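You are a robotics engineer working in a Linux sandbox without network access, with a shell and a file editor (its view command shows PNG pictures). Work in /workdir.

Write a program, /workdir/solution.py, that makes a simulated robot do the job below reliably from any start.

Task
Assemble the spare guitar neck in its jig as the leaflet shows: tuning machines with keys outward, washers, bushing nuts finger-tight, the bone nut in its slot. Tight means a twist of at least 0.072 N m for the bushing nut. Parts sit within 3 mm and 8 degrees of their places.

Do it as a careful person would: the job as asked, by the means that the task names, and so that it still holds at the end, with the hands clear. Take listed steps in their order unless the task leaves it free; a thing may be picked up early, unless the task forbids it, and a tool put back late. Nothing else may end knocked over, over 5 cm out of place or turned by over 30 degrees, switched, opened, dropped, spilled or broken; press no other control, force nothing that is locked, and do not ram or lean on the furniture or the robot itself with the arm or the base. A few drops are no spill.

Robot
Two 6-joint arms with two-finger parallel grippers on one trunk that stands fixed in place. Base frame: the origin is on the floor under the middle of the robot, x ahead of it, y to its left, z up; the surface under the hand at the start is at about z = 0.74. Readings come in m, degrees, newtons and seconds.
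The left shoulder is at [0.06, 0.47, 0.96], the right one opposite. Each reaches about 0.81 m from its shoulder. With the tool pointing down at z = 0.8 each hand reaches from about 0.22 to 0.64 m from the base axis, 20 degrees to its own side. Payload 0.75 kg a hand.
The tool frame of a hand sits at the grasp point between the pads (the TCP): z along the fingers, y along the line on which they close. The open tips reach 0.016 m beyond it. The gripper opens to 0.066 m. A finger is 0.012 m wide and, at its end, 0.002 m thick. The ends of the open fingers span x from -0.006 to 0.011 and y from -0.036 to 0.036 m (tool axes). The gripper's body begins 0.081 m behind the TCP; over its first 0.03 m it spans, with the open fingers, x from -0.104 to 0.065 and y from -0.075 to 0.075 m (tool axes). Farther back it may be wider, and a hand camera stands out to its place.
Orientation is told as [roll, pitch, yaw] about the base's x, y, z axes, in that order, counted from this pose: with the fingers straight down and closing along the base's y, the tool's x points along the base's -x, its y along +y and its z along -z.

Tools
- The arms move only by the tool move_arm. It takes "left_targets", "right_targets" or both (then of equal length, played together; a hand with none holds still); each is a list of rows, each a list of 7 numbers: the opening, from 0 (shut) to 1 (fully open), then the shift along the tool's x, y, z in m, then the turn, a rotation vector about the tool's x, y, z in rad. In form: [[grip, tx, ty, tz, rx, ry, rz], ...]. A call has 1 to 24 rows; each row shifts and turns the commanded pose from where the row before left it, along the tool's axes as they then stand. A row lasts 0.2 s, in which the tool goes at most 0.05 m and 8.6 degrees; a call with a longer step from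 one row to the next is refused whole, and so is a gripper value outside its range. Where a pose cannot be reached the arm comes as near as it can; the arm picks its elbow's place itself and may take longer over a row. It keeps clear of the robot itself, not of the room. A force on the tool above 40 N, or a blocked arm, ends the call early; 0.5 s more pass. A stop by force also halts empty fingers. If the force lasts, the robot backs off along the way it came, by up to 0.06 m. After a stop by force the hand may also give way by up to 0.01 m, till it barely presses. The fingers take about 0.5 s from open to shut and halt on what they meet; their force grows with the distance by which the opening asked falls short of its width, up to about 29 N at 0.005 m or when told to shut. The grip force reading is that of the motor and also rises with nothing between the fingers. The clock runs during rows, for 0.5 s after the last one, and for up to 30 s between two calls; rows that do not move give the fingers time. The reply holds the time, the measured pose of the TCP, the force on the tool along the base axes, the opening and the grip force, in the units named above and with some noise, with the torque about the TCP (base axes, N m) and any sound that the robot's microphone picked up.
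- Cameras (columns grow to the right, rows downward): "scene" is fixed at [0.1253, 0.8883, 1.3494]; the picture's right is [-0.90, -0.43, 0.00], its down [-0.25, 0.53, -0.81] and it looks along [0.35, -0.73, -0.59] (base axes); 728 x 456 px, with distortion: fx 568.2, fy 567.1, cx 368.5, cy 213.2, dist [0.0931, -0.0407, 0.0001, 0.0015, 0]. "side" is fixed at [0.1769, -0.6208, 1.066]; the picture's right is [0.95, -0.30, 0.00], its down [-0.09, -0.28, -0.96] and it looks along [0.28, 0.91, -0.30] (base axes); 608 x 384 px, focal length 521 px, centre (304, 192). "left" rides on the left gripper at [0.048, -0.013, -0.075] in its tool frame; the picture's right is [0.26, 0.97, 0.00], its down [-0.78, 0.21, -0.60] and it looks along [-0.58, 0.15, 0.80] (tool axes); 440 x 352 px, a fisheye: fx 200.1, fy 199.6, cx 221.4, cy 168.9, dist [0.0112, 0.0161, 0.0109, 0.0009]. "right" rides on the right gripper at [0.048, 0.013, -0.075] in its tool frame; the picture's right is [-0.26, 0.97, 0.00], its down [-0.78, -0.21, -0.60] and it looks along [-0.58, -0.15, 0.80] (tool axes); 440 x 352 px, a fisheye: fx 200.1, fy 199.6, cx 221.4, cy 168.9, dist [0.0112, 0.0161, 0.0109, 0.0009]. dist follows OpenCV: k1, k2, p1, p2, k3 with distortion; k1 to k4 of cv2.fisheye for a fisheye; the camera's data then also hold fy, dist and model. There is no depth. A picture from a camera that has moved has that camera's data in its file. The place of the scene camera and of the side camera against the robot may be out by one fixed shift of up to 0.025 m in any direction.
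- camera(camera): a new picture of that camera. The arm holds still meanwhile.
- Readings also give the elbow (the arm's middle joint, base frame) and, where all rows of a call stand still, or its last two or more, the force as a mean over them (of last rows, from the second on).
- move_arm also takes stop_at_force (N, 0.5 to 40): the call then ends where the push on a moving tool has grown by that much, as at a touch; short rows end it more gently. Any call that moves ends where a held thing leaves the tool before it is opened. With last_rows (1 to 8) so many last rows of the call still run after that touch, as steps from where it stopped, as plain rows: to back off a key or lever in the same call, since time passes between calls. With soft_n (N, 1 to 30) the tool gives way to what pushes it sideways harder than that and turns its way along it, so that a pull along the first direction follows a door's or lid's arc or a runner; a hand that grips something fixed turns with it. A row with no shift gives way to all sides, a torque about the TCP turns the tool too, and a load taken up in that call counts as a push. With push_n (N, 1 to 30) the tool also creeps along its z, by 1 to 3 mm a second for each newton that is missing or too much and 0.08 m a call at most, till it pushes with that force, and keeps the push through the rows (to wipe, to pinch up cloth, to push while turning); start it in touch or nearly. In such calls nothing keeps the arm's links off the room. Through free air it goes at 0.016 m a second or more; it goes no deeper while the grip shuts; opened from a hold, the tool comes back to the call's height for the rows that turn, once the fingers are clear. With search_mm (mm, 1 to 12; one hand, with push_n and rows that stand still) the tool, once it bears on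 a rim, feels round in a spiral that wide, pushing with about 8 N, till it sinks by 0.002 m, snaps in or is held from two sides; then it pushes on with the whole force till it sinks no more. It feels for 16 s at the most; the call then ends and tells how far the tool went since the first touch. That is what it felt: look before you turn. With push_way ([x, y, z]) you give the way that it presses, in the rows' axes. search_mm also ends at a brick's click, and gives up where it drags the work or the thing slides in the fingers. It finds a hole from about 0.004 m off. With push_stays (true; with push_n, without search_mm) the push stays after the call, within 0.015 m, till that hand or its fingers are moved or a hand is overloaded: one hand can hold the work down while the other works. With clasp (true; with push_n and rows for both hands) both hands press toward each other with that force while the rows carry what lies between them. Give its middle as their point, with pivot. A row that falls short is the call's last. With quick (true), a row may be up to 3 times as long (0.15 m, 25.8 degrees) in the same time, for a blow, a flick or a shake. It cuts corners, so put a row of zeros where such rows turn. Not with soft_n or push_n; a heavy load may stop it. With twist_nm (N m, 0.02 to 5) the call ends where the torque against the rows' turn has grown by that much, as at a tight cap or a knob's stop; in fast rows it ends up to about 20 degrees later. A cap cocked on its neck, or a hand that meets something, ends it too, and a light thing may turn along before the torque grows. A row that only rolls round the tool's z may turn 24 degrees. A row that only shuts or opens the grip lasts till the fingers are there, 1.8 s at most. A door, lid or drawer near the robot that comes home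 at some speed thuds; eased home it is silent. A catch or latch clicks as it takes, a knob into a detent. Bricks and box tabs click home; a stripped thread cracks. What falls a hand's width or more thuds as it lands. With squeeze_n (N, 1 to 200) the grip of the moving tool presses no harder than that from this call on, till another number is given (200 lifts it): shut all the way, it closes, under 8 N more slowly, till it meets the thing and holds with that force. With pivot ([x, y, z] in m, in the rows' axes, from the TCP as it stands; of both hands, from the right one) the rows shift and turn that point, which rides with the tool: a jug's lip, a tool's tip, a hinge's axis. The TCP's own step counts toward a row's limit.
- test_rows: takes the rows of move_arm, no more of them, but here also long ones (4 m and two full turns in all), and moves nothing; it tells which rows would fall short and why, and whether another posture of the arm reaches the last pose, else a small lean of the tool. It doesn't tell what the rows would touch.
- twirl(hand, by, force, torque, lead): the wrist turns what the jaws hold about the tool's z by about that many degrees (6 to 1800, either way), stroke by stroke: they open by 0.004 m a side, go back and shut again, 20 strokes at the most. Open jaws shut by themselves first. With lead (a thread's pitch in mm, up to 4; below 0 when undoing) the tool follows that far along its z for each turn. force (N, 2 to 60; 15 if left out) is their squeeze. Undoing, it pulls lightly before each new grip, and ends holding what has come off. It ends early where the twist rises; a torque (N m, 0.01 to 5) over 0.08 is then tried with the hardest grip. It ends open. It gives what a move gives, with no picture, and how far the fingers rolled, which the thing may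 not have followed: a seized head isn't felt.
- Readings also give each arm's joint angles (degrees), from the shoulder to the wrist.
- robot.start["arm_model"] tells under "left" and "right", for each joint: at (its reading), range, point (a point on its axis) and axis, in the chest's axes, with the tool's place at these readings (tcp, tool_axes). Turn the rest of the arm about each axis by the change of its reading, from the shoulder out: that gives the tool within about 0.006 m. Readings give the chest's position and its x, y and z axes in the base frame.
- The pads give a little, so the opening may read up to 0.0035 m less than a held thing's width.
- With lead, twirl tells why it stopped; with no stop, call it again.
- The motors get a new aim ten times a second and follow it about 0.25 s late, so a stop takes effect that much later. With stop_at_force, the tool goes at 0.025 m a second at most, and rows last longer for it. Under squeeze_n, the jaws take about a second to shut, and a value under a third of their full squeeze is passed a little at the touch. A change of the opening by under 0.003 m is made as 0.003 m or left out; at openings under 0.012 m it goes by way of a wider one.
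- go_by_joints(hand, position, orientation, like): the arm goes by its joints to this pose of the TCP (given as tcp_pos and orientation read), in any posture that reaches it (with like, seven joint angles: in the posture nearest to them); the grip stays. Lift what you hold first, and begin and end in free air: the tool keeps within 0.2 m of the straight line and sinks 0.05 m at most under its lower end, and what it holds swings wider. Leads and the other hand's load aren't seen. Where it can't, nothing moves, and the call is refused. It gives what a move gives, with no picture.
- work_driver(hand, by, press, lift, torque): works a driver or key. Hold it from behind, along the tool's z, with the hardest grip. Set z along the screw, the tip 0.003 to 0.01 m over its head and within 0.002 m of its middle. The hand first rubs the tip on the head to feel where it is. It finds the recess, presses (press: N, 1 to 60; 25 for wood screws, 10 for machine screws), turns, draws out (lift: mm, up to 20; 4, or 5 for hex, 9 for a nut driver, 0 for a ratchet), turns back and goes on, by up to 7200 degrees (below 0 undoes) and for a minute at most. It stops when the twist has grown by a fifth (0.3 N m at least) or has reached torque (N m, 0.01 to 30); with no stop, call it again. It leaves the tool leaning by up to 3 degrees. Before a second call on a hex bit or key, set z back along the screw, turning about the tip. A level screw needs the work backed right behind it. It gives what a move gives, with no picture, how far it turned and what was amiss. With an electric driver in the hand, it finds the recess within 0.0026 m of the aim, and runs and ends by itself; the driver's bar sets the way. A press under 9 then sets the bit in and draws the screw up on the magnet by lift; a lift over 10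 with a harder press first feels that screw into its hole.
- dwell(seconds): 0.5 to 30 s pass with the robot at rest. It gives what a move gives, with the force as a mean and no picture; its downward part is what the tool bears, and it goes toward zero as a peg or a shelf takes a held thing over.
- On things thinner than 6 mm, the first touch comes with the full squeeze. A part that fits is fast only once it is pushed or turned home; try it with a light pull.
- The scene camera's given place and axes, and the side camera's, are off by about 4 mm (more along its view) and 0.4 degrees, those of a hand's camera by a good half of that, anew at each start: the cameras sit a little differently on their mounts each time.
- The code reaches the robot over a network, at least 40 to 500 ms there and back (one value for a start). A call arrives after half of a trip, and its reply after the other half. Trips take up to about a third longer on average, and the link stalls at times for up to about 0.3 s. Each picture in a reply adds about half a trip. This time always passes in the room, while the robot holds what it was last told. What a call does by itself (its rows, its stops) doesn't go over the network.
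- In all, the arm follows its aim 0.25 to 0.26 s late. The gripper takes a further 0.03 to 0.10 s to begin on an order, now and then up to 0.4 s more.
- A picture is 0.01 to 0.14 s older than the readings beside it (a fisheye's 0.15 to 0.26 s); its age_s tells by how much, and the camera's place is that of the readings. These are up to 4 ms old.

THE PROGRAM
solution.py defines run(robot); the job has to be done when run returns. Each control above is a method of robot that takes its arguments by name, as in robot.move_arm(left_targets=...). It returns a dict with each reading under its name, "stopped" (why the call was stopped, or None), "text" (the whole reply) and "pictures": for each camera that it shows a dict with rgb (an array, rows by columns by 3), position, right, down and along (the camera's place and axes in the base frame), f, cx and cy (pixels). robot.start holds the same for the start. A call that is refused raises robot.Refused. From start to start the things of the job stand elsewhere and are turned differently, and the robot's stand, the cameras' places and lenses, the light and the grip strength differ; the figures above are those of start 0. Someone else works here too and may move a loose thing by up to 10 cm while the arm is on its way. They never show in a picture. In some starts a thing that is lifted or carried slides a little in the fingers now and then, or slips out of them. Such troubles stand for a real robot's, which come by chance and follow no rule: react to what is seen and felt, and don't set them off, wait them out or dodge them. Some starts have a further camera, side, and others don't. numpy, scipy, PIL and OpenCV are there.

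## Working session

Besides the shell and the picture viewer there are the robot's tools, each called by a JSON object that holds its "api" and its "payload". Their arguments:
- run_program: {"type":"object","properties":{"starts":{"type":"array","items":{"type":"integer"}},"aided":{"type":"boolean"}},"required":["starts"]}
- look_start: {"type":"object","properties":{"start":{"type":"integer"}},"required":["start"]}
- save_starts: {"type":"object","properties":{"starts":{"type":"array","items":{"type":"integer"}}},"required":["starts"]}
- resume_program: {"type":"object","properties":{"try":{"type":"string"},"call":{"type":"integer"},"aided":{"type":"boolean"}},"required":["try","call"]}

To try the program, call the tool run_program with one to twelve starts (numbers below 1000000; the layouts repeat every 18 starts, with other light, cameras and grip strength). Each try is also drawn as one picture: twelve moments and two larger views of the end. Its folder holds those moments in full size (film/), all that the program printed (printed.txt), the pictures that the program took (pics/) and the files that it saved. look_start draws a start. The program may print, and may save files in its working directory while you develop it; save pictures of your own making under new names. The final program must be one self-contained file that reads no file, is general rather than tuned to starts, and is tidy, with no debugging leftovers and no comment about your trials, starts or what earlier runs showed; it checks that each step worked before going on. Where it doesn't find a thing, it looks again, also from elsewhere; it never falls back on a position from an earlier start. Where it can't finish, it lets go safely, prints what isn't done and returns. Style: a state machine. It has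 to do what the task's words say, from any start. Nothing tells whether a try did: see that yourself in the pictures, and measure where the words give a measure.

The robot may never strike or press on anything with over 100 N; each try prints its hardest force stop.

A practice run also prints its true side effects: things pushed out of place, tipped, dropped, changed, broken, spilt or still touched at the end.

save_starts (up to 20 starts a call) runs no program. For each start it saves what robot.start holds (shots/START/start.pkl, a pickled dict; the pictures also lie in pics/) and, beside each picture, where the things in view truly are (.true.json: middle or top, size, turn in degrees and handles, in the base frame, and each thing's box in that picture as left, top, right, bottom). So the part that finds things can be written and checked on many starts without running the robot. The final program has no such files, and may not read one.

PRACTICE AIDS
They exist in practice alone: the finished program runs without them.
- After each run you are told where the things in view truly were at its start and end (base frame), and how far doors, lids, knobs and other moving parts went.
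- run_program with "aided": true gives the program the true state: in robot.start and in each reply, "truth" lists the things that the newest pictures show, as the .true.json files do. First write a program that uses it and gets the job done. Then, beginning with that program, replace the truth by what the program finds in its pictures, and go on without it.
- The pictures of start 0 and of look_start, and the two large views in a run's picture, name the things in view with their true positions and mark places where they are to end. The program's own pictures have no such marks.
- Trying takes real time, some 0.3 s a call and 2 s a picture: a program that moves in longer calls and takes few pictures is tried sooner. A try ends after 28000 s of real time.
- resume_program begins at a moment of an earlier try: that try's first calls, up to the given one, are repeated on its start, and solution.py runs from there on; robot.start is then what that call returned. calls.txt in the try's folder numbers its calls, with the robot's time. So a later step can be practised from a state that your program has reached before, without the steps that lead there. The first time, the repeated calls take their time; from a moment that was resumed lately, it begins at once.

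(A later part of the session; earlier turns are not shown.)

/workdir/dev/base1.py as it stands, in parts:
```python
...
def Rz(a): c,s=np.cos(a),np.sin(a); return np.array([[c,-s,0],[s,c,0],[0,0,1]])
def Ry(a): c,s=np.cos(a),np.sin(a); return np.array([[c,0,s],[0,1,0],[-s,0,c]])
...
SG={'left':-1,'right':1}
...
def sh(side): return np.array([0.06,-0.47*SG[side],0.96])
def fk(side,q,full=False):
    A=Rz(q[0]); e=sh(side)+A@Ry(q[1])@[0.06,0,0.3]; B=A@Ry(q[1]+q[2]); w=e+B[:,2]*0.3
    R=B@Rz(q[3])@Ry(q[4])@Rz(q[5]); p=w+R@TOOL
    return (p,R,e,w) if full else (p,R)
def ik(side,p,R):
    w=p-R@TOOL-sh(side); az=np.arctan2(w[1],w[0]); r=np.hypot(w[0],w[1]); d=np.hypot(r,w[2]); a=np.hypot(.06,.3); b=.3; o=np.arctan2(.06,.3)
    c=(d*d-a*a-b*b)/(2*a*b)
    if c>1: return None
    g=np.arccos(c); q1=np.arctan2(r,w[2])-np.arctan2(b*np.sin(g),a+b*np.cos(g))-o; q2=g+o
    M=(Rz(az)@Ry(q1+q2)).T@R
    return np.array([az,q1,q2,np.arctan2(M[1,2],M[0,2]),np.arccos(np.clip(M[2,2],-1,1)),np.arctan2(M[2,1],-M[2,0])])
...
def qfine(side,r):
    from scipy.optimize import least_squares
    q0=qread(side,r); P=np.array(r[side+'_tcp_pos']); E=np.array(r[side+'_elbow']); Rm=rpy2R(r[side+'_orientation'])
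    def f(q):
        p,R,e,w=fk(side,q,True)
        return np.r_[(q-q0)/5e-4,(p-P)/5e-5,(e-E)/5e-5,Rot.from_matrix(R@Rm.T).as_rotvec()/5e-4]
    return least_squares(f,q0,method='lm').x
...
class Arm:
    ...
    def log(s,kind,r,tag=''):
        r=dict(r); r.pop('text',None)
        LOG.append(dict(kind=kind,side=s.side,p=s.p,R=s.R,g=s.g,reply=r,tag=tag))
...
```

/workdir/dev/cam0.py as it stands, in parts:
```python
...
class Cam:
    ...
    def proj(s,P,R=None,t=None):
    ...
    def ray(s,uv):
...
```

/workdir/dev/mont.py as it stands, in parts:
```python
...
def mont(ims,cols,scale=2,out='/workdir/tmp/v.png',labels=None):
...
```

View /workdir/tmp/v.png

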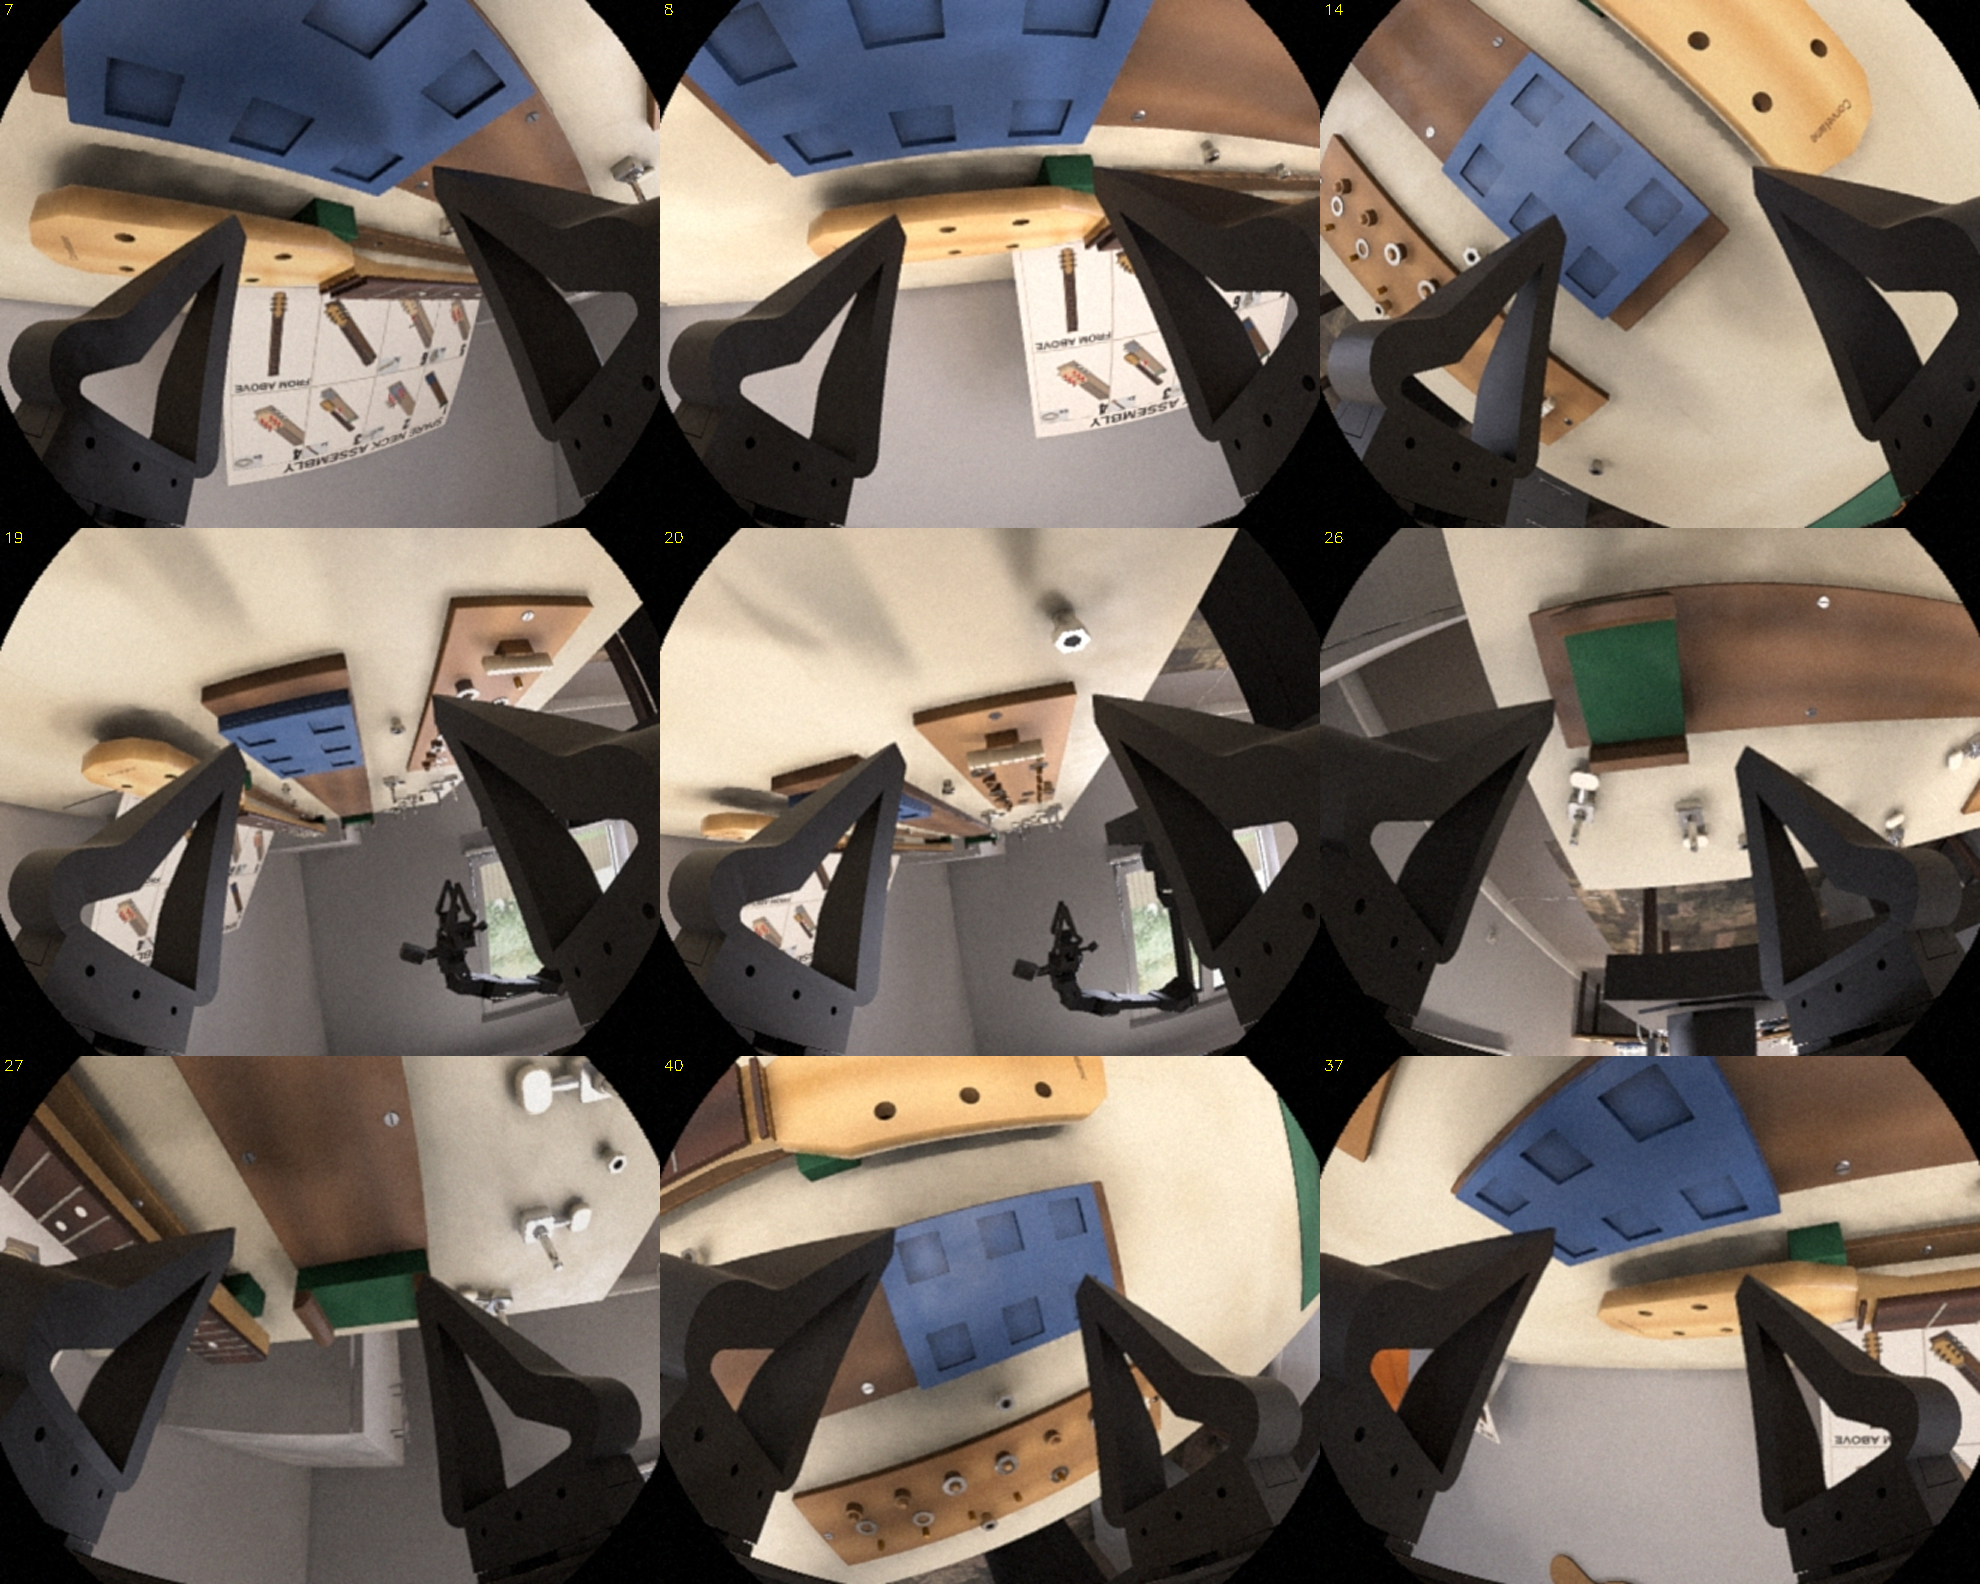

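```bash
cd /workdir/dev; cat > trk0.py <<'E'
import numpy as np, cv2
from scipy.spatial.transform import Rotation as Rot
from cam0 import Cam
COLOUR={'table':(215,205,180),'jig':(135,90,60),'board':(180,120,65),'blue':(58,84,138),'maple':(238,192,118),'fret':(78,52,46),'green':(36,92,52),'dark':(60,52,48),'plank':(125,85,45)}
LC={k:np.log(np.array(v[::-1],float)+8) for k,v in COLOUR.items()}
def rect(x0,x1,y0,y1): return np.array([[x0,y0],[x1,y0],[x1,y1],[x0,y1]],float)
class Model:
    """prisms: (poly ccw, z0, z1, mat, use_edges); pits: (poly, ztop, zfloor, host prism idx, mat)"""
    def __init__(s,prisms,pits):
        s.prisms=prisms; s.pits=pits; A=[];B=[];own=[]
        for k,(P,z0,z1,m,use) in enumerate(prisms):
            Q=np.roll(P,-1,0)
            for i,(a,b) in enumerate(zip(P,Q)):
                if 't' in use: A.append([*a,z1]);B.append([*b,z1]);own.append((k,'t',i))
                if 'b' in use: A.append([*a,z0]);B.append([*b,z0]);own.append((k,'b',i))
                if 'v' in use: A.append([*a,z0]);B.append([*a,z1]);own.append((k,'v',i))
        for k,(P,z1,z0,h,m) in enumerate(pits):
            Q=np.roll(P,-1,0)
            for i,(a,b) in enumerate(zip(P,Q)):
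                A.append([*a,z1]);B.append([*b,z1]);own.append((100+k,'t',i))
                if m=='blue': A.append([*a,z0]);B.append([*b,z0]);own.append((100+k,'b',i))
        s.A=np.array(A);s.B=np.array(B);s.own=own
    def cast(s,o,d):
        n=len(d); best=np.full(n,np.inf); fid=np.full(n,-1); col=np.tile(LC['dark'],(n,1))
        def slabs(P,z0,z1):
            e=np.roll(P,-1,0)-P; N=np.c_[e[:,1],-e[:,0],np.zeros(len(P))]; c=(N[:,:2]*P).sum(1)
            N=np.r_[[[0,0,1],[0,0,-1]],N]; c=np.r_[z1,-z0,c]
            den=d@N.T; den[np.abs(den)<1e-15]=1e-15; t=(c-N@o)/den
            tin=np.where(den<0,t,-np.inf); tout=np.where(den>0,t,np.inf)
            return tin.max(1),tin.argmax(1),tout.min(1),tout.argmin(1)
        for k,(P,z0,z1,m,use) in enumerate(s.prisms):
            a,ia,b,ib=slabs(P,z0,z1); h=(a<b)&(a>0)&(a<best)
            best[h]=a[h]; fid[h]=k*32+ia[h]; col[h]=LC[m]-0.45*(ia[h]>0)[:,None]
        for k,(P,z1,z0,host,m) in enumerate(s.pits):
            a,ia,b,ib=slabs(P,z0,z1); h=(a<b)&(ia==0)&(fid==host*32)
            fid[h]=(100+k)*32+(ib[h] if m=='blue' else 0); col[h]=LC[m]-(0.2+0.6*(ib[h]>1))[:,None]
        return fid,col,best
    def samples(s,cam,mask,spacing=5,clear=3.0):
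        L=np.linalg.norm(s.B-s.A,axis=1); n=np.ceil(L/0.001).astype(int)
        e=np.repeat(np.arange(len(L)),n); f=np.concatenate([(np.arange(k)+.5)/k for k in n])
        P=s.A[e]+(s.B-s.A)[e]*f[:,None]; uv=cam.proj(P); T=cam.proj(P+((s.B-s.A)/L[:,None])[e]*1e-4)-uv
        ln=np.linalg.norm(T,axis=1)+1e-9; H,W=mask.shape
        cum=np.floor(np.cumsum(np.minimum(ln*10*(L/n)[e]/0.001,spacing))/spacing); keep=np.r_[True,np.diff(cum)>0]
        keep&=(uv[:,0]>4)&(uv[:,0]<W-5)&(uv[:,1]>4)&(uv[:,1]<H-5)&(((P-cam.t)@cam.R[:,2])>0.01)
        keep[keep]=mask[uv[keep,1].astype(int),uv[keep,0].astype(int)]
        e,f,P,uv=e[keep],f[keep],P[keep],uv[keep]; T=T[keep]/ln[keep,None]; N=np.c_[-T[:,1],T[:,0]]
        offs=np.array([-clear,-clear/2,-.15,.15,clear/2,clear])
        fid,col,dist=s.cast(cam.t,cam.ray((uv[:,None]+offs[None,:,None]*N[:,None]).reshape(-1,2)))
        fid=fid.reshape(-1,6); col=col.reshape(-1,6,3)
        ok=(fid[:,0]==fid[:,2])&(fid[:,1]==fid[:,2])&(fid[:,3]==fid[:,5])&(fid[:,3]==fid[:,4])&(fid[:,2]!=fid[:,3])&(np.abs(col[:,1]-col[:,4]).max(1)>0.1)
        ok&=np.abs(dist.reshape(-1,6)[:,2:4].min(1)-np.linalg.norm(P-cam.t,axis=1))<0.005
        return dict(e=e[ok],f=f[ok],P=P[ok],uv=uv[ok],N=N[ok],ca=col[ok,1],cb=col[ok,4])
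def white(img):
    p=img[::3,::3].reshape(-1,3).astype(float)+8; l=np.log(p); u=l[:,2]-l[:,0]; L=l.mean(1)
    m=(L>np.percentile(L,60))&(u>-0.1)&(u<0.42)&(p.max(1)<258)
    if m.sum()<100: return np.zeros(3)
    m&=(u>=np.percentile(u[m],30))&(L>=np.percentile(L[m],30))
    return np.median(l[m],0)-LC['table']
def profile(cam,S,rng):
    step=0.5; s=np.arange(-rng-3,rng+3.01,step); T=np.c_[S['N'][:,1],-S['N'][:,0]]
    im=cam.img.astype(np.float32); pr=0
    for t in (-1.5,0,1.5):
        q=(S['uv'][:,None]+s[None,:,None]*S['N'][:,None]+t*T[:,None]).astype(np.float32)
        pr=pr+cv2.remap(im,q[...,0],q[...,1],cv2.INTER_CUBIC,borderMode=cv2.BORDER_REPLICATE)/3
    pr=np.maximum(pr,0); lg=np.log(pr+8)-cam.wb
    m=len(s); sl=lambda a,k:a[:,6+k:m-6+k]
    a=(sl(lg,-5)+sl(lg,-4)+sl(lg,-3))/3; b=(sl(lg,5)+sl(lg,4)+sl(lg,3))/3
    def miss(x,c):
        d=x-c[:,None]; l=d.mean(2); return ((d-l[...,None])**2).sum(2)/0.16**2+(l/0.55)**2
    void=lambda c:(np.abs(c-LC['dark']).max(1)<0.9)&(np.abs((c-LC['dark']).std(1))<1e-6)
    pl=np.exp(-0.25*(miss(a,S['ca'])*np.where(void(S['ca']),.4,1)[:,None]+miss(b,S['cb'])*np.where(void(S['cb']),.4,1)[:,None]))
    d=S['cb']-S['ca']; dl=np.exp(S['cb'])-np.exp(S['ca']); dl/=np.linalg.norm(dl,axis=1,keepdims=True); nd=np.linalg.norm(d,axis=1)
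    g=(((sl(pr,2)+sl(pr,1)-sl(pr,-1)-sl(pr,-2))/2)*dl[:,None]).sum(2)
    c=((b-a)*d[:,None]).sum(2)/nd[:,None]**2
    return s[6:m-6],g,pl*np.clip(c/0.6,0,1)
def matches(cam,S,rng):
    s,g,q=profile(cam,S,rng)
    pk=(g[:,1:-1]>g[:,:-2])&(g[:,1:-1]>=g[:,2:])&(g[:,1:-1]>4)
    sc=np.where(pk,q[:,1:-1]*np.sqrt(np.maximum(g[:,1:-1],0))*np.exp(-0.5*(s[1:-1]/(rng*.8))**2),0)
    k=sc.argmax(1)+1; i=np.arange(len(k)); y0,y1,y2=g[i,k-1],g[i,k],g[i,k+1]
    off=s[k]+0.25*(y0-y2)/np.minimum(y0-2*y1+y2,-1e-6)
    w=np.where((sc.max(1)>0)&(q[i,k]>0.12),np.minimum(1,q[i,k]*2)*np.clip(y1/25,0.1,1),0)
    return off,w
def jac(cam,P,N,piv):
    J=np.empty((len(P),6)); u0=cam.proj(P)
    for k in range(6):
        d=np.zeros(3); d[k%3]=1e-5
        Q=P-d if k<3 else P-np.cross(d,P-piv)
        J[:,k]=((cam.proj(Q)-u0)*N).sum(1)/1e-5
    return J
def apply(cam,x):
    cam.t=cam.t+x[:3]; cam.R=Rot.from_rotvec(x[3:]).as_matrix()@cam.R
def track(cam,M,mask,ranges=(30,20,12,6,3,2.5),sp=0.008,sr=0.06):
    if not hasattr(cam,'wb'): cam.wb=white(cam.img)
    tot=np.zeros(6); W0=np.r_[[1/sp**2]*3,[1/sr**2]*3]
    for rng in ranges:
        S=M.samples(cam,mask,clear=3.0)
        if len(S['P'])<10: return None
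        off,w=matches(cam,S,rng); J=jac(cam,S['P'],S['N'],cam.t); x=np.zeros(6)
        for c in np.geomspace(rng,max(0.5,rng/6),8):
            r=off-J@x; ww=w/(1+(r/c)**2)**2/max(0.5,c)**2
            Hm=J.T@(J*ww[:,None])+np.diag(W0); x=np.linalg.solve(Hm,J.T@(ww*off)-W0*tot)
        apply(cam,x); tot+=x
    r=off-J@x; S.update(off=off,w=w,r=r,H=Hm,tot=tot); return S
def fingermask(img,side):
    g=cv2.GaussianBlur(img,(0,0),1.5).astype(int); H,W=g.shape[:2]; Y,X=np.mgrid[:H,:W]
    m=(np.hypot(X-221.4,Y-168.9)<222).astype(np.uint8)
    polys=[[(155,136),(170,152),(150,320),(130,352),(0,352),(0,212),(60,200)],[(284,105),(440,128),(440,352),(380,352),(350,290),(283,130)]]
    for p in polys:
        p=np.array(p)
        if side=='left': p[:,0]=442-p[:,0]
        cv2.fillPoly(m,[p],0)
    return m>0
def draw(cam,S,scale=2):
    im=cv2.resize(cam.img,None,fx=scale,fy=scale,interpolation=cv2.INTER_CUBIC)
    if S is None: return im
    for p,w,r in zip(cam.proj(S['P']),S['w'],S['r']):
        cv2.circle(im,tuple(((p+.5)*scale*16-8).astype(int)),16,(0,255,0) if w>0 and abs(r)<0.8 else (0,0,255) if w>0 else (255,0,255),-1,cv2.LINE_AA,4)
    return im
D0=dict(tx=299,ty=596,tx1=1000,bx=383,bw=40,by0=-135,by1=155,bz=748,jx=518,jw=42,jy0=-107,jy1=557,jz=750,pw=40,py0=-92,py1=35,pz=759,kx=23,ky=-28,kp=40,kw=10.5,kd=3,
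 gy0=490,gy1=540,gw=38,gz=768,ww=30,wz=782,wy0=492,wy1=540,
 nx=633,hz0=762,hz=776,hw=39,hy0=-115.5,hy1=-110,hw1=24,hy2=-95,hy3=32,hy4=62,hw4=22,hw0=6,hr=4.5,ox=23,oy=-28,op=40,fz=786,fy0=72,fy1=545.5,fw0=21.5,fw1=28,fz0=781)
def build(D,neck=True):
    d=type('d',(),{k:v/1000 for k,v in D.items()})
    pr=[(rect(d.tx,d.tx1,-1.5,d.ty),.71,.74,'table','t'),(rect(d.bx-d.bw,d.bx+d.bw,d.by0,d.by1),.74,d.bz,'board','tbv'),(rect(d.jx-d.jw,d.jx+d.jw,d.jy0,d.jy1),.74,d.jz,'jig','tbv'),
        (rect(d.jx-d.pw,d.jx+d.pw,d.py0,d.py1),d.jz,d.pz,'blue','tbv'),(rect(d.jx-d.gw,d.jx+d.gw,d.gy0,d.gy1),d.jz,d.gz,'green','tbv'),
        (rect(d.jx-d.gw,d.jx-d.ww,d.wy0,d.wy1),d.gz,d.wz,'jig','tbv'),(rect(d.jx+d.ww,d.jx+d.gw,d.wy0,d.wy1),d.gz,d.wz,'jig','tbv')]
    pits=[(rect(d.jx+s*d.kx-d.kw,d.jx+s*d.kx+d.kw,d.ky+k*d.kp-d.kw,d.ky+k*d.kp+d.kw),d.pz,d.pz-d.kd,3,'blue') for s in(-1,1) for k in(-1,0,1)]
    if neck:
        half=[(d.hw0,d.hy0),(d.hw1,d.hy1),(d.hw,d.hy2),(d.hw,d.hy3),(d.hw4,d.hy4)]
        pr.append((np.array([(d.nx+x,y) for x,y in half]+[(d.nx-x,y) for x,y in half[::-1]]),d.hz0,d.hz,'maple','tb'))
        F=np.array([(d.nx+d.fw0,d.fy0),(d.nx+d.fw1,d.fy1),(d.nx-d.fw1,d.fy1),(d.nx-d.fw0,d.fy0)])
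        pr.append((F,d.fz0,d.fz,'fret','t')); pr.append((F,.768,d.fz0,'maple',''))
        pr+=[(rect(.600,.666,.035,.062),.74,.762,'green',''),(rect(.600,.666,.485,.515),.74,.762,'green',''),(rect(.612,.654,.06,.49),.74,.746,'plank','')]
        a=np.arange(12)*np.pi/6
        pits+=[(np.c_[d.nx+s*d.ox+d.hr*np.cos(a)/0.977,d.oy+k*d.op+d.hr*np.sin(a)/0.977],d.hz,d.hz0,7,'dark') for s in(-1,1) for k in(-1,0,1)]
    return Model(pr,pits)
def loadcams(run):
    import pickle
    out=[]
    for e in pickle.load(open(f'/workdir/runs/{run}/log.pkl','rb')):
        if e['kind']=='cam':
            n,p=list(e['reply']['pictures'].items())[0]
            if n in('left','right'):
                c=Cam(p); c.side=n; c.e=e; c.R0=c.R.copy(); c.t0=c.t.copy(); c.mask=fingermask(c.img,n); c.run=run; out.append(c)
    return out
E
python3 - <<'E'
from trk0 import *; from mont import mont; import time,pickle
np.set_printoptions(precision=1,suppress=True,linewidth=200)
M=build(D0); C=loadcams('006_start0')+loadcams('006_start20'); ims=[]; t=time.time(); o=[]
for i,c in enumerate(C):
    S=track(c,M,c.mask); ims.append(draw(c,S,1.5))
    o.append('%d:%d/%d'%(i,((abs(S['r'])<1)&(S['w']>0)).sum(),len(S['r'])))
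    if i%6==0: print(i,S['tot'][:3]*1000,np.degrees(S['tot'][3:]))
print(' '.join(o),time.time()-t)
mont([ims[i] for i in [0,7,12,17,24,38]],3,1)
E
```

```text
0 [ 0.1 -9.4 -3.3] [ 1.7 -0.7  4. ]
6 [ 4.4 -4.5 -7.4] [ 0.  -3.7  3. ]
12 [ 0.5 -3.  -5.7] [0.2 0.2 3.2]
18 [ 4.7  3.  -3.5] [ 0.5 -2.8  2.1]
24 [ 3.4  5.  -8.1] [-1.8  1.6 -1.3]
30 [ 3.2  2.8 -3.7] [ 0.1 -0.5 -2. ]
36 [ 3.1 -0.6 -8.1] [ 0.9 -1.8 -1.2]
42 [-2.9 -2.8 -2.1] [-0.3 -0.8 -2.5]
48 [-0.9 -5.6 -6.4] [ 1.1  1.7 -1.5]
54 [10.7 -5.  -4.6] [-0.3  2.2 -2.3]
60 [-2.6  1.  -1.8] [ 0.2  3.1 -0.9]
66 [ 6.5  5.6 -9.5] [-1.8  4.7 -0. ]
72 [7.4 4.4 0.1] [ 3.1  1.3 -1. ]
78 [  4.9   2.8 -10.2] [ 3.5  0.5 -0.2]
0:200/358 1:234/369 2:146/201 3:118/190 4:252/315 5:277/435 6:246/498 7:274/466 8:191/399 9:193/417 10:189/366 11:239/349 12:232/400 13:161/373 14:136/259 15:159/256 16:163/294 17:138/284 18:108/185 19:176/238 20:225/275 21:211/285 22:177/286 23:124/211 24:137/216 25:154/212 26:160/264 27:141/160 28:208/331 29:147/194 30:232/282 31:314/416 32:209/282 33:141/186 34:258/361 35:204/414 36:212/372 37:251/366 38:255/417 39:146/243 40:194/296 41:191/282 42:181/348 43:193/367 44:97/194 45:127/214 46:240/350 47:247/414 48:247/521 49:250/449 50:191/411 51:170/438 52:156/315 53:182/354 54:206/398 55:150/368 56:142/292 57:149/273 58:123/265 59:97/241 60:88/145 61:139/227 62:215/280 63:211/295 64:165/300 65:106/216 66:127/226 67:134/205 68:120/247 69:114/162 70:178/342 71:126/182 72:192/293 73:260/426 74:156/289 75:127/187 76:215/368 77:159/389 78:183/385 79:167/377 80:292/463 81:139/268 82:171/290 83:166/280 17.846976280212402
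```

View /workdir/tmp/v.png

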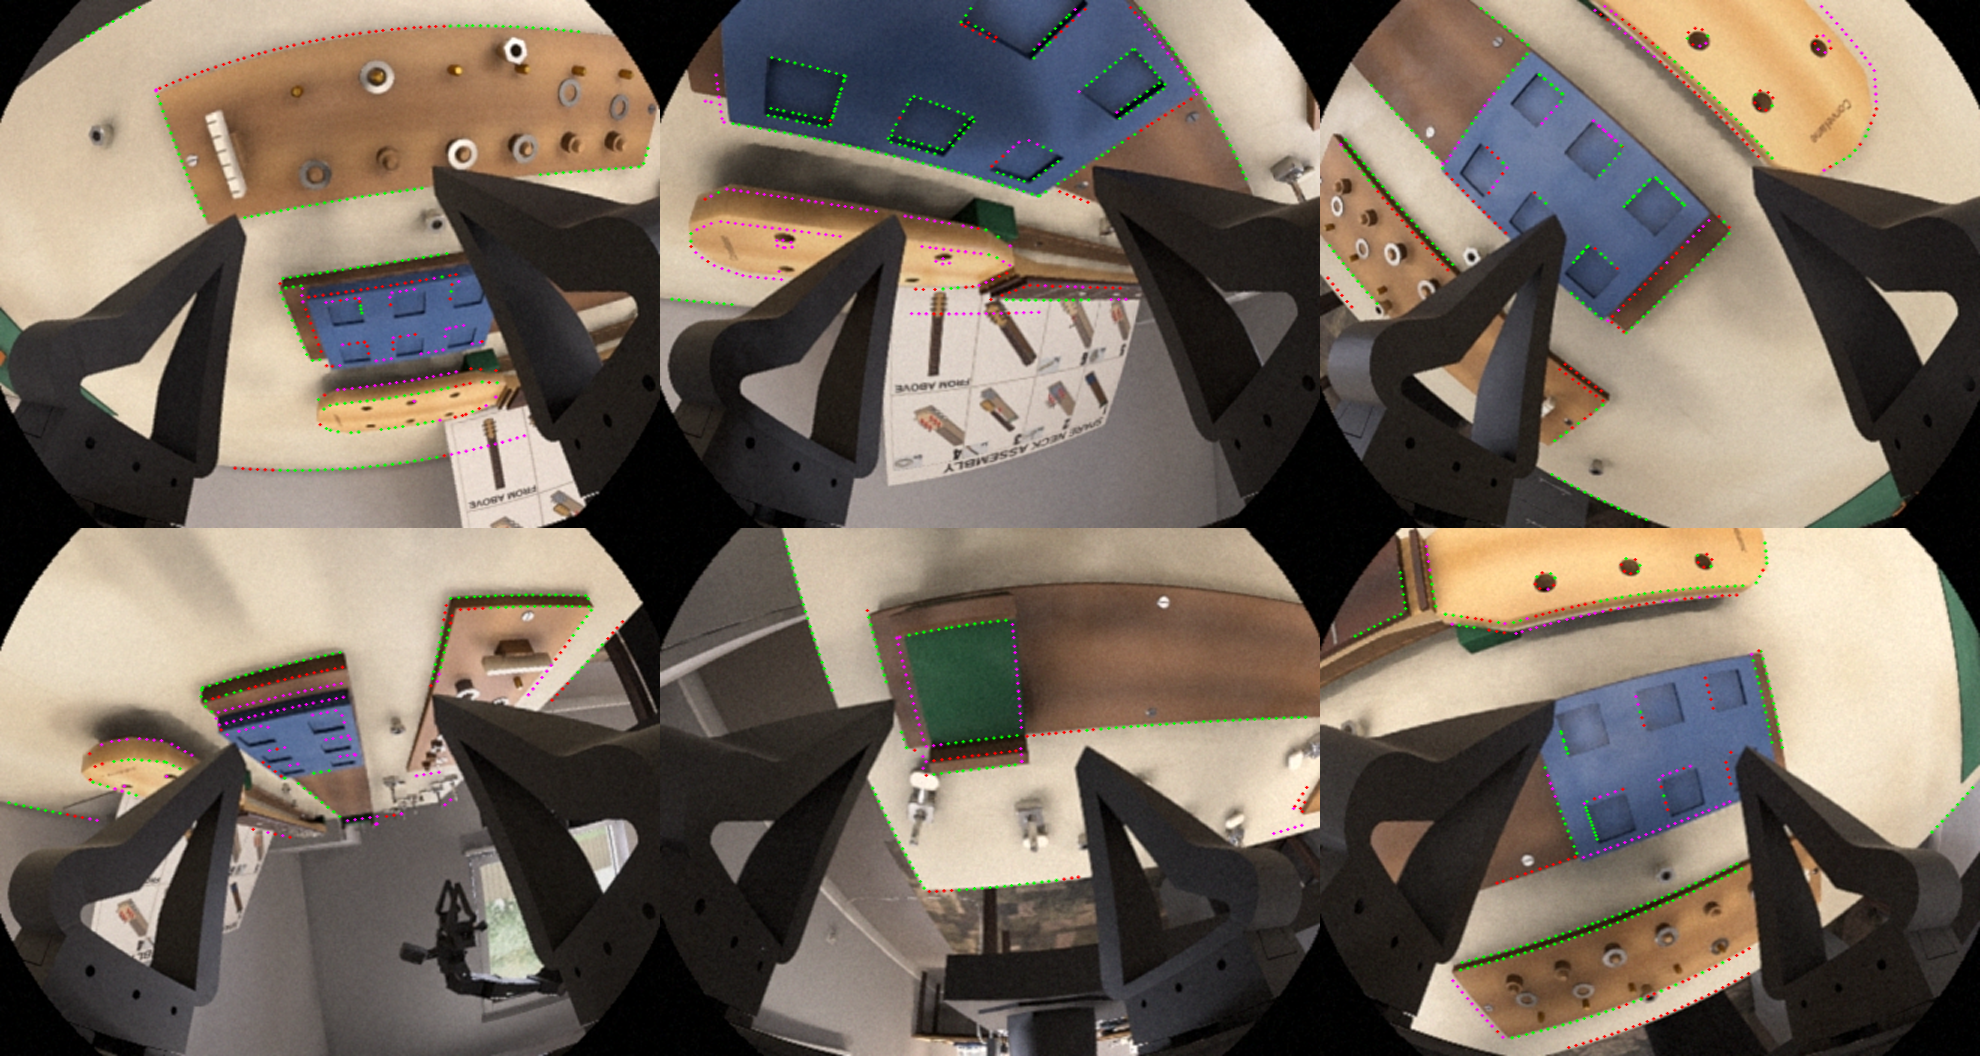

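```bash
cd /workdir/dev; cat > ba.py <<'E'
from trk0 import *; from mont import mont; import time,pickle,sys
np.set_printoptions(precision=2,suppress=True,linewidth=200)
def bundle(C,D,tight,sched,build=build,intr=False):
    keys=list(D); nk=len(keys)+3; dI=np.zeros(3)
    for rng,cs in sched:
        M=build(D); dA=[];dB=[]
        for k in keys:
            M2=build(dict(D,**{k:D[k]+0.01})); dA.append((M2.A-M.A)*100); dB.append((M2.B-M.B)*100)
        dA=np.array(dA);dB=np.array(dB); dat=[]
        for c in C:
            S=M.samples(c,c.mask); off,w=matches(c,S,rng); J=jac(c,S['P'],S['N'],c.t)
            dP=dA[:,S['e']]*(1-S['f'])[None,:,None]+dB[:,S['e']]*S['f'][None,:,None]
            K=-np.einsum('nj,knj->nk',J[:,:3],dP)
            K=np.c_[K,S['N'],((S['uv']-[c.cx,c.cy])*S['N']).sum(1)/c.f]
            dat.append((S,off,w,J,K))
        y=np.zeros(nk); xs=[np.zeros(6) for c in C]
        for it in range(6):
            sig=np.array([tight[k][1] if k in tight else 5 for k in keys]+[1 if intr else 1e-4]*3); mu=np.array([tight[k][0]-D[k] if k in tight else 0 for k in keys]+[0,0,0])
            Hs=np.diag(1/sig**2); bs=mu/sig**2; back=[]
            for (S,off,w,J,K),x in zip(dat,xs):
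                r=off-J@x-K@y; ww=w/(1+(r/cs)**2)**2
                Hx=np.linalg.inv(J.T@(J*ww[:,None])+np.diag([1e4]*3+[400]*3)); Bx=J.T@(K*ww[:,None]); bx=J.T@(ww*off)
                Hs+=K.T@(K*ww[:,None])-Bx.T@Hx@Bx; bs+=K.T@(ww*off)-Bx.T@Hx@bx; back.append((Hx,Bx,bx))
            y=np.linalg.solve(Hs,bs); xs=[Hx@(bx-Bx@y) for Hx,Bx,bx in back]
        R=[]
        for c,x,(S,off,w,J,K) in zip(C,xs,dat):
            apply(c,x); c.cx+=y[-3]; c.cy+=y[-2]; c.f+=y[-1]; c.fy+=y[-1]; S.update(w=w,r=off-J@x-K@y); c.S=S; R.append(S['r'][w>0])
        dI+=y[-3:]
        for k,v in zip(keys,y): D[k]+=v
        R=np.concatenate(R); print(rng,len(R),'med',np.median(abs(R)).round(3),'in',(abs(R)<0.6).mean().round(3),dI)
    sd=np.sqrt(np.diag(np.linalg.inv(Hs)))
    print(', '.join('%s=%.2f%s'%(k,D[k],'?' if s>0.5 else '') for k,s in zip(keys,sd)))
    return D
if __name__=='__main__':
    M=build(D0); C=loadcams('006_start0')+loadcams('006_start20')
    for c in C: track(c,M,c.mask,ranges=(30,20,12,8))
    tight=dict(nx=(633,.1),bx=(383,.1),hy0=(-115.5,.1),fy1=(545.5,.1))
    D=bundle(C,dict(D0),tight,[(10,5),(10,4),(8,3),(8,2),(6,2),(6,1.5),(5,1),(4,1),(3,.7),(3,.6)])
    D=bundle(C,D,tight,[(3,.6),(3,.5),(3,.5)],intr=True)
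    pickle.dump((D,C),open('../tmp/ba.pkl','wb'))
    mont([draw(C[i],C[i].S,1.5) for i in [0,7,12,17,25,38]],3,1)
E
python3 ba.py
```

```text
10 21936 med 0.216 in 0.798 [-0. -0.  0.]
10 21930 med 0.197 in 0.817 [-0. -0.  0.]
8 21762 med 0.181 in 0.834 [-0. -0.  0.]
8 21761 med 0.168 in 0.842 [-0. -0.  0.]
6 21466 med 0.165 in 0.856 [-0. -0.  0.]
6 18195 med 0.133 in 0.905 [-0. -0.  0.]
5 18096 med 0.125 in 0.912 [-0. -0.  0.]
4 17890 med 0.124 in 0.921 [-0. -0.  0.]
3 17727 med 0.117 in 0.93 [-0. -0.  0.]
3 17659 med 0.115 in 0.929 [-0. -0.  0.]
tx=295.66, ty=599.39, tx1=985.15?, bx=382.99, bw=39.92, by0=-132.68?, by1=156.95?, bz=746.88, jx=517.02, jw=41.81, jy0=-102.54?, jy1=557.17, jz=750.04, pw=39.73, py0=-84.68?, py1=39.05?, pz=761.97, kx=22.98, ky=-22.81?, kp=39.96, kw=10.31, kd=2.90, gy0=485.90, gy1=535.20, gw=39.78, gz=769.39, ww=32.65, wz=782.68, wy0=485.78, wy1=535.47, nx=633.01, hz0=762.28?, hz=774.47?, hw=38.64?, hy0=-115.50, hy1=-108.93?, hw1=25.06?, hy2=-91.47?, hy3=32.84?, hy4=64.66?, hw4=22.64?, hw0=-0.67?, hr=4.63?, ox=22.85?, oy=-25.20?, op=39.96?, fz=785.35, fy0=77.27?, fy1=545.50, fw0=20.95, fw1=27.79, fz0=781.00?
3 17649 med 0.114 in 0.931 [-0.67 -0.24 -0.04]
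3 17643 med 0.111 in 0.927 [-0.81 -0.31 -0.03]
3 17663 med 0.111 in 0.928 [-0.83 -0.33 -0.05]
tx=295.72, ty=599.39, tx1=986.41?, bx=383.00, bw=39.89, by0=-132.65?, by1=156.86?, bz=746.86, jx=516.96, jw=41.80, jy0=-102.47?, jy1=557.14, jz=750.02, pw=39.71, py0=-84.61?, py1=39.08?, pz=761.94, kx=22.97, ky=-22.75?, kp=39.94, kw=10.30, kd=2.90, gy0=485.84, gy1=535.11, gw=39.79, gz=769.43, ww=32.68, wz=782.54, wy0=485.76, wy1=535.41, nx=633.00, hz0=762.28?, hz=774.47?, hw=38.64?, hy0=-115.50, hy1=-108.93?, hw1=25.06?, hy2=-91.47?, hy3=32.84?, hy4=64.66?, hw4=22.64?, hw0=-0.67?, hr=4.63?, ox=22.85?, oy=-25.20?, op=39.96?, fz=785.31, fy0=77.47?, fy1=545.50, fw0=20.95, fw1=27.82, fz0=781.00?
```

View /workdir/tmp/v.png

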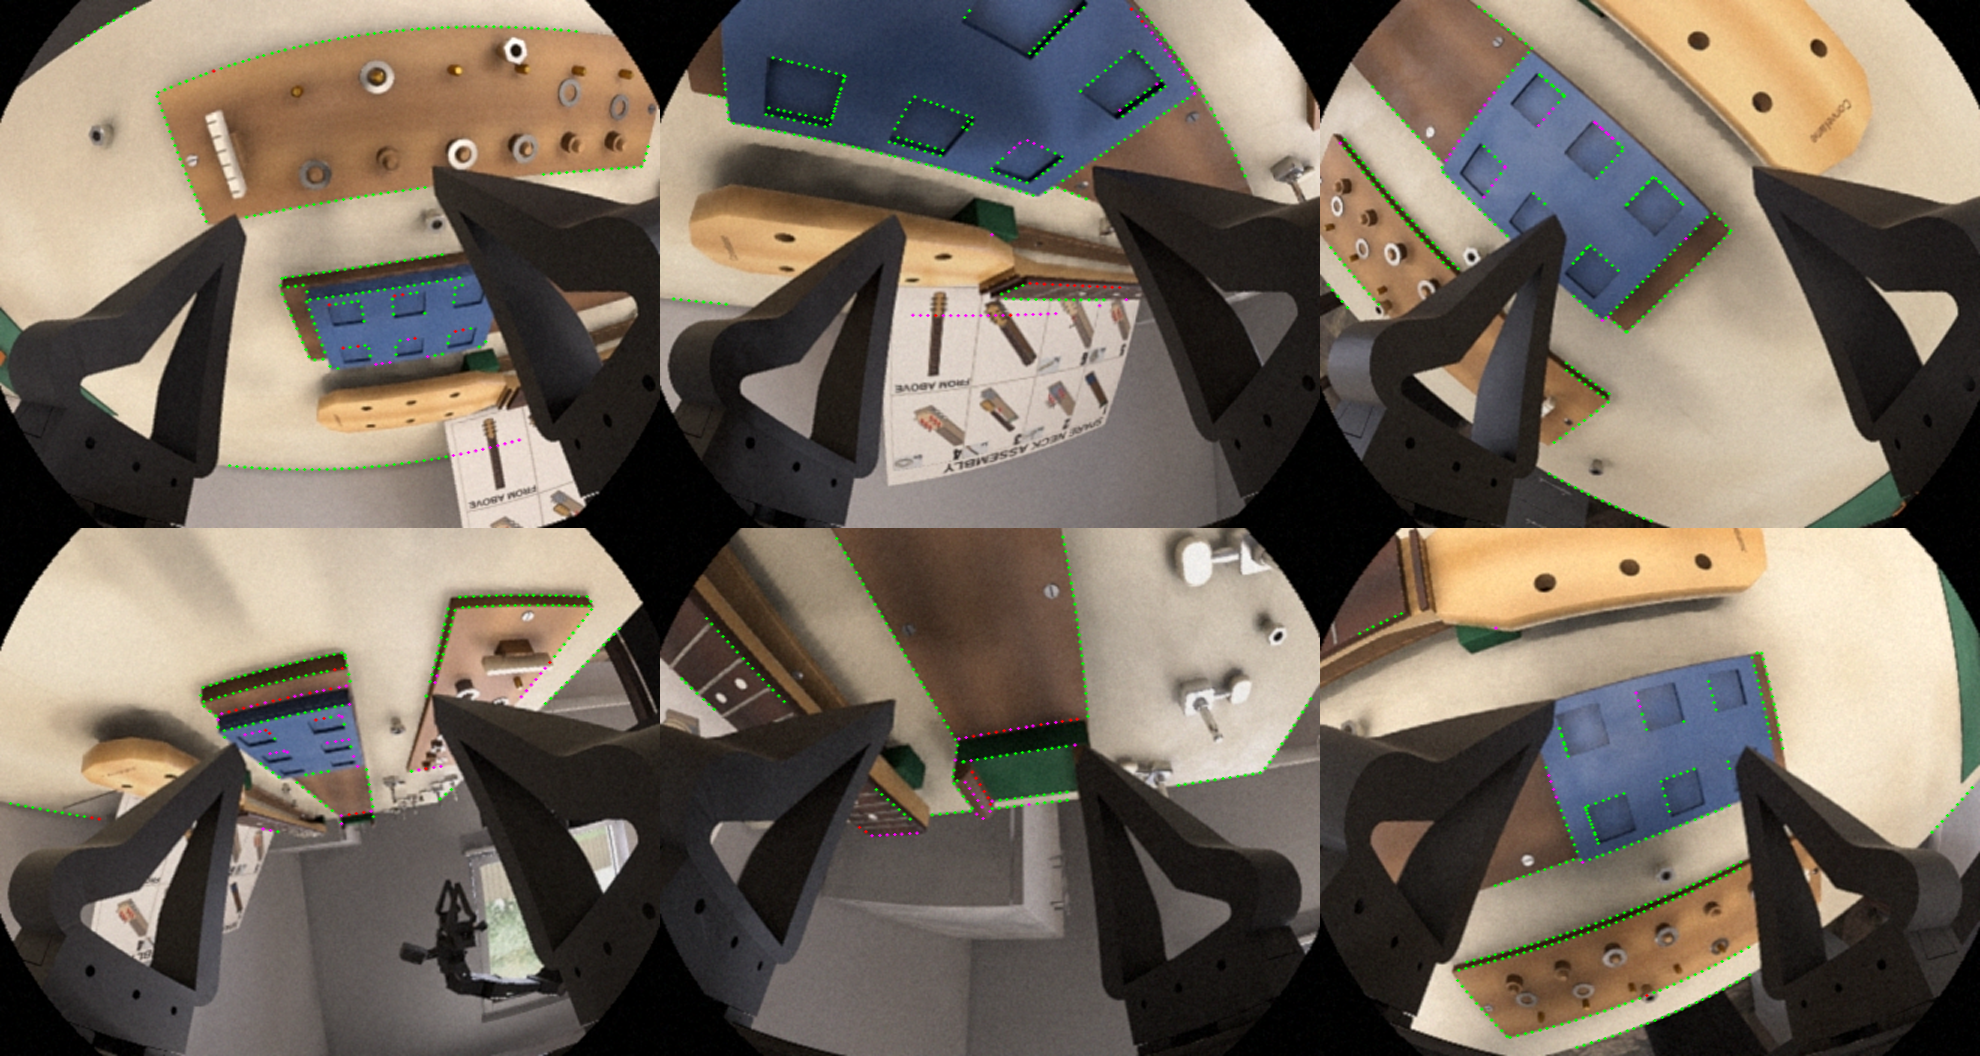

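```bash
cd /workdir/dev; python3 - <<'E'
import re
s=open('trk0.py').read()
s=s.replace("half=[(d.hw0,d.hy0),(d.hw1,d.hy1),(d.hw,d.hy2),(d.hw,d.hy3),(d.hw4,d.hy4)]","half=[(d.hw1,d.hy1),(d.hw,d.hy2),(d.hw,d.hy3),(d.hw4,d.hy4)]")
s=s.replace("np.array([(d.nx+x,y) for x,y in half]+","np.array([(d.nx,d.hy0)]+[(d.nx+x,y) for x,y in half]+")
s=s.replace("        a=np.arange(12)*np.pi/6","        pr.append((rect(.76,.77,-.03,.43),.74,1.0,'table',''))\n        a=np.arange(12)*np.pi/6")
open('trk0.py','w').write(s)
E
python3 - <<'E'
from ba import *
D,C=pickle.load(open('../tmp/ba.pkl','rb')); D.pop('hw0')
for c in C: c.cx,c.cy,c.f,c.fy=221.4-.5,168.9-.5,200.1,199.6
tight=dict(nx=(633,.1),bx=(383,.1),hy0=(-115.5,.1),fy1=(545.5,.1),kp=(40,.01))
D=bundle(C,D,tight,[(5,1.5),(4,1),(3,.7),(3,.5)])
pickle.dump((D,C),open('../tmp/ba.pkl','wb'))
E
cat > kfit.py <<'E'
from trk0 import *; from kin0 import *; import pickle
from scipy.optimize import least_squares
np.set_printoptions(precision=2,suppress=True,linewidth=200)
def mount(side):
    s=SG[side]; R=np.array([[-.26*s,.97,0],[-.78,-.21*s,-.60],[-.58,-.15*s,.80]]).T; u,_,v=np.linalg.svd(R); return np.array([.048,.013*s,-.075]),u@v
def levers(side,q):
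    p,R,e,w=fk(side,q,True); S=sh(side); A=Rz(q[0]); B=A@Ry(q[1]+q[2]); ax=[A[:,2],A[:,1],A[:,1],B[:,2],(B@Rz(q[3]))[:,1],R[:,2]]; org=[S,S,e,w,w,w]
    ms=[(0.8,S+0.65*(e-S),1),(0.75,e+0.55*(w-e),2),(0.9,w+R@[-0.01,0,0.08],5)]
    return np.array([sum(np.cross(c-org[j],[0,0,-9.81*m])@ax[j] for m,c,k in ms if k>=j) for j in range(6)])
def fit(C,terms,show=False):
    side=C[0].side; tm,Rm=mount(side)
    for c in C:
        if not hasattr(c,'q'): c.q=qfine(side,c.e['reply']); c.tau=levers(side,c.q); c.qc=ik(side,c.e['p'],c.e['R'])
    names=['off','mt','mr','bt','br']+terms; sizes={'mt':3,'mr':3,'bt':3,'br':3,'len':3}; sig={'off':.03,'mt':.003,'mr':.01,'bt':.003,'br':.003,'grav':.02,'sin':.02,'cos':.02,'sin2':.01,'cos2':.01,'back':.01,'gsign':.01,'len':.003,'lin':.02}
    sl={};k=0
    for n in names: sl[n]=slice(k,k+sizes.get(n,6)); k+=sizes.get(n,6)
    sg=np.concatenate([[sig[n]]*sizes.get(n,6) for n in names])
    def res(x,c):
        q=c.q+x[sl['off']]
        for n,f in dict(grav=c.tau,sin=np.sin(c.q),cos=np.cos(c.q),sin2=np.sin(2*c.q),cos2=np.cos(2*c.q),gsign=np.tanh(c.tau/0.1),lin=c.q,back=np.tanh((c.q-c.qc-np.radians([0,1.25,.5,0,.3,0]))/0.002)).items():
            if n in sl: q=q+x[sl[n]]*f
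        p,R,e,w=fk(side,q,True)
        if 'len' in sl: l=x[sl['len']]; p=p+l[0]*(e-sh(side))/.3+l[1]*(w-e)/.3+l[2]*(p-w)/.2
        B=Rot.from_rotvec(x[sl['br']]).as_matrix(); t=B@(p+R@(tm+x[sl['mt']])-sh(side))+sh(side)+x[sl['bt']]; Rc=B@R@Rot.from_rotvec(x[sl['mr']]).as_matrix()@Rm
        return np.r_[c.t-t,Rot.from_matrix(c.R@Rc.T).as_rotvec()]
    Ws=[np.linalg.cholesky(np.linalg.inv(np.linalg.inv(c.S['H'])*4+np.diag([4e-4**2]*3+[2e-3**2]*3))).T for c in C]
    r=least_squares(lambda x:np.concatenate([W@res(x,c) for W,c in zip(Ws,C)]+[x/sg]),np.zeros(k),x_scale=sg,loss='soft_l1',f_scale=2)
    Rs=np.array([res(r.x,c) for c in C])*([1000]*3+[57.3]*3)
    print(C[0].run,side,terms,'cost %.0f'%r.cost,'med',np.median(abs(Rs),0)*1.48)
    if show:
        for n in names: print('    ',n,r.x[sl[n]]*(1000 if n in('mt','bt','len') else 57.3))
    return Rs
if __name__=='__main__':
    D,C=pickle.load(open('../tmp/ba.pkl','rb'))
    for run in ['006_start0','006_start20']:
        for side in ['right','left']:
            Cs=[c for c in C if c.run==run and c.side==side]
            for terms in [[],['grav'],['grav','gsign'],['grav','back'],['grav','lin'],['grav','sin','cos']]: fit(Cs,terms,show=terms==['grav'])
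E
python3 kfit.py
```

```text
5 20872 med 0.158 in 0.868 [-0.  0. -0.]
4 20574 med 0.142 in 0.883 [-0.  0. -0.]
3 20337 med 0.131 in 0.896 [-0.  0. -0.]
3 20345 med 0.127 in 0.893 [-0.  0. -0.]
tx=295.53, ty=599.33, tx1=986.35?, bx=382.98, bw=39.95, by0=-135.29, by1=154.71, bz=746.88, jx=517.12, jw=41.83, jy0=-105.06, jy1=557.05, jz=750.06, pw=39.75, py0=-87.19, py1=36.69, pz=761.97, kx=22.99, ky=-25.23, kp=40.00, kw=10.32, kd=2.90, gy0=485.75, gy1=535.10, gw=39.79, gz=769.36, ww=32.67, wz=782.60, wy0=485.68, wy1=535.35, nx=633.02, hz0=761.94, hz=774.65, hw=38.17, hy0=-115.49, hy1=-108.59?, hw1=25.47, hy2=-91.39, hy3=32.06?, hy4=64.54, hw4=21.84, hr=4.67, ox=22.89, oy=-25.29, op=39.96, fz=785.48, fy0=74.96, fy1=545.49, fw0=21.04, fw1=27.72, fz0=781.00?Traceback (most recent call last):
  File "/workdir/dev/kfit.py", line 38, in <module>
    for terms in [[],['grav'],['grav','gsign'],['grav','back'],['grav','lin'],['grav','sin','cos']]: fit(Cs,terms,show=terms==['grav'])
                                                                                                     ~~~^^^^^^^^^^^^^^^^^^^^^^^^^^^^^^^
  File "/workdir/dev/kfit.py", line 26, in fit
    Ws=[np.linalg.cholesky(np.linalg.inv(np.linalg.inv(c.S['H'])*4+np.diag([4e-4**2]*3+[2e-3**2]*3))).T for c in C]
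                                                       ~~~^^^^^
KeyError: 'H'
```

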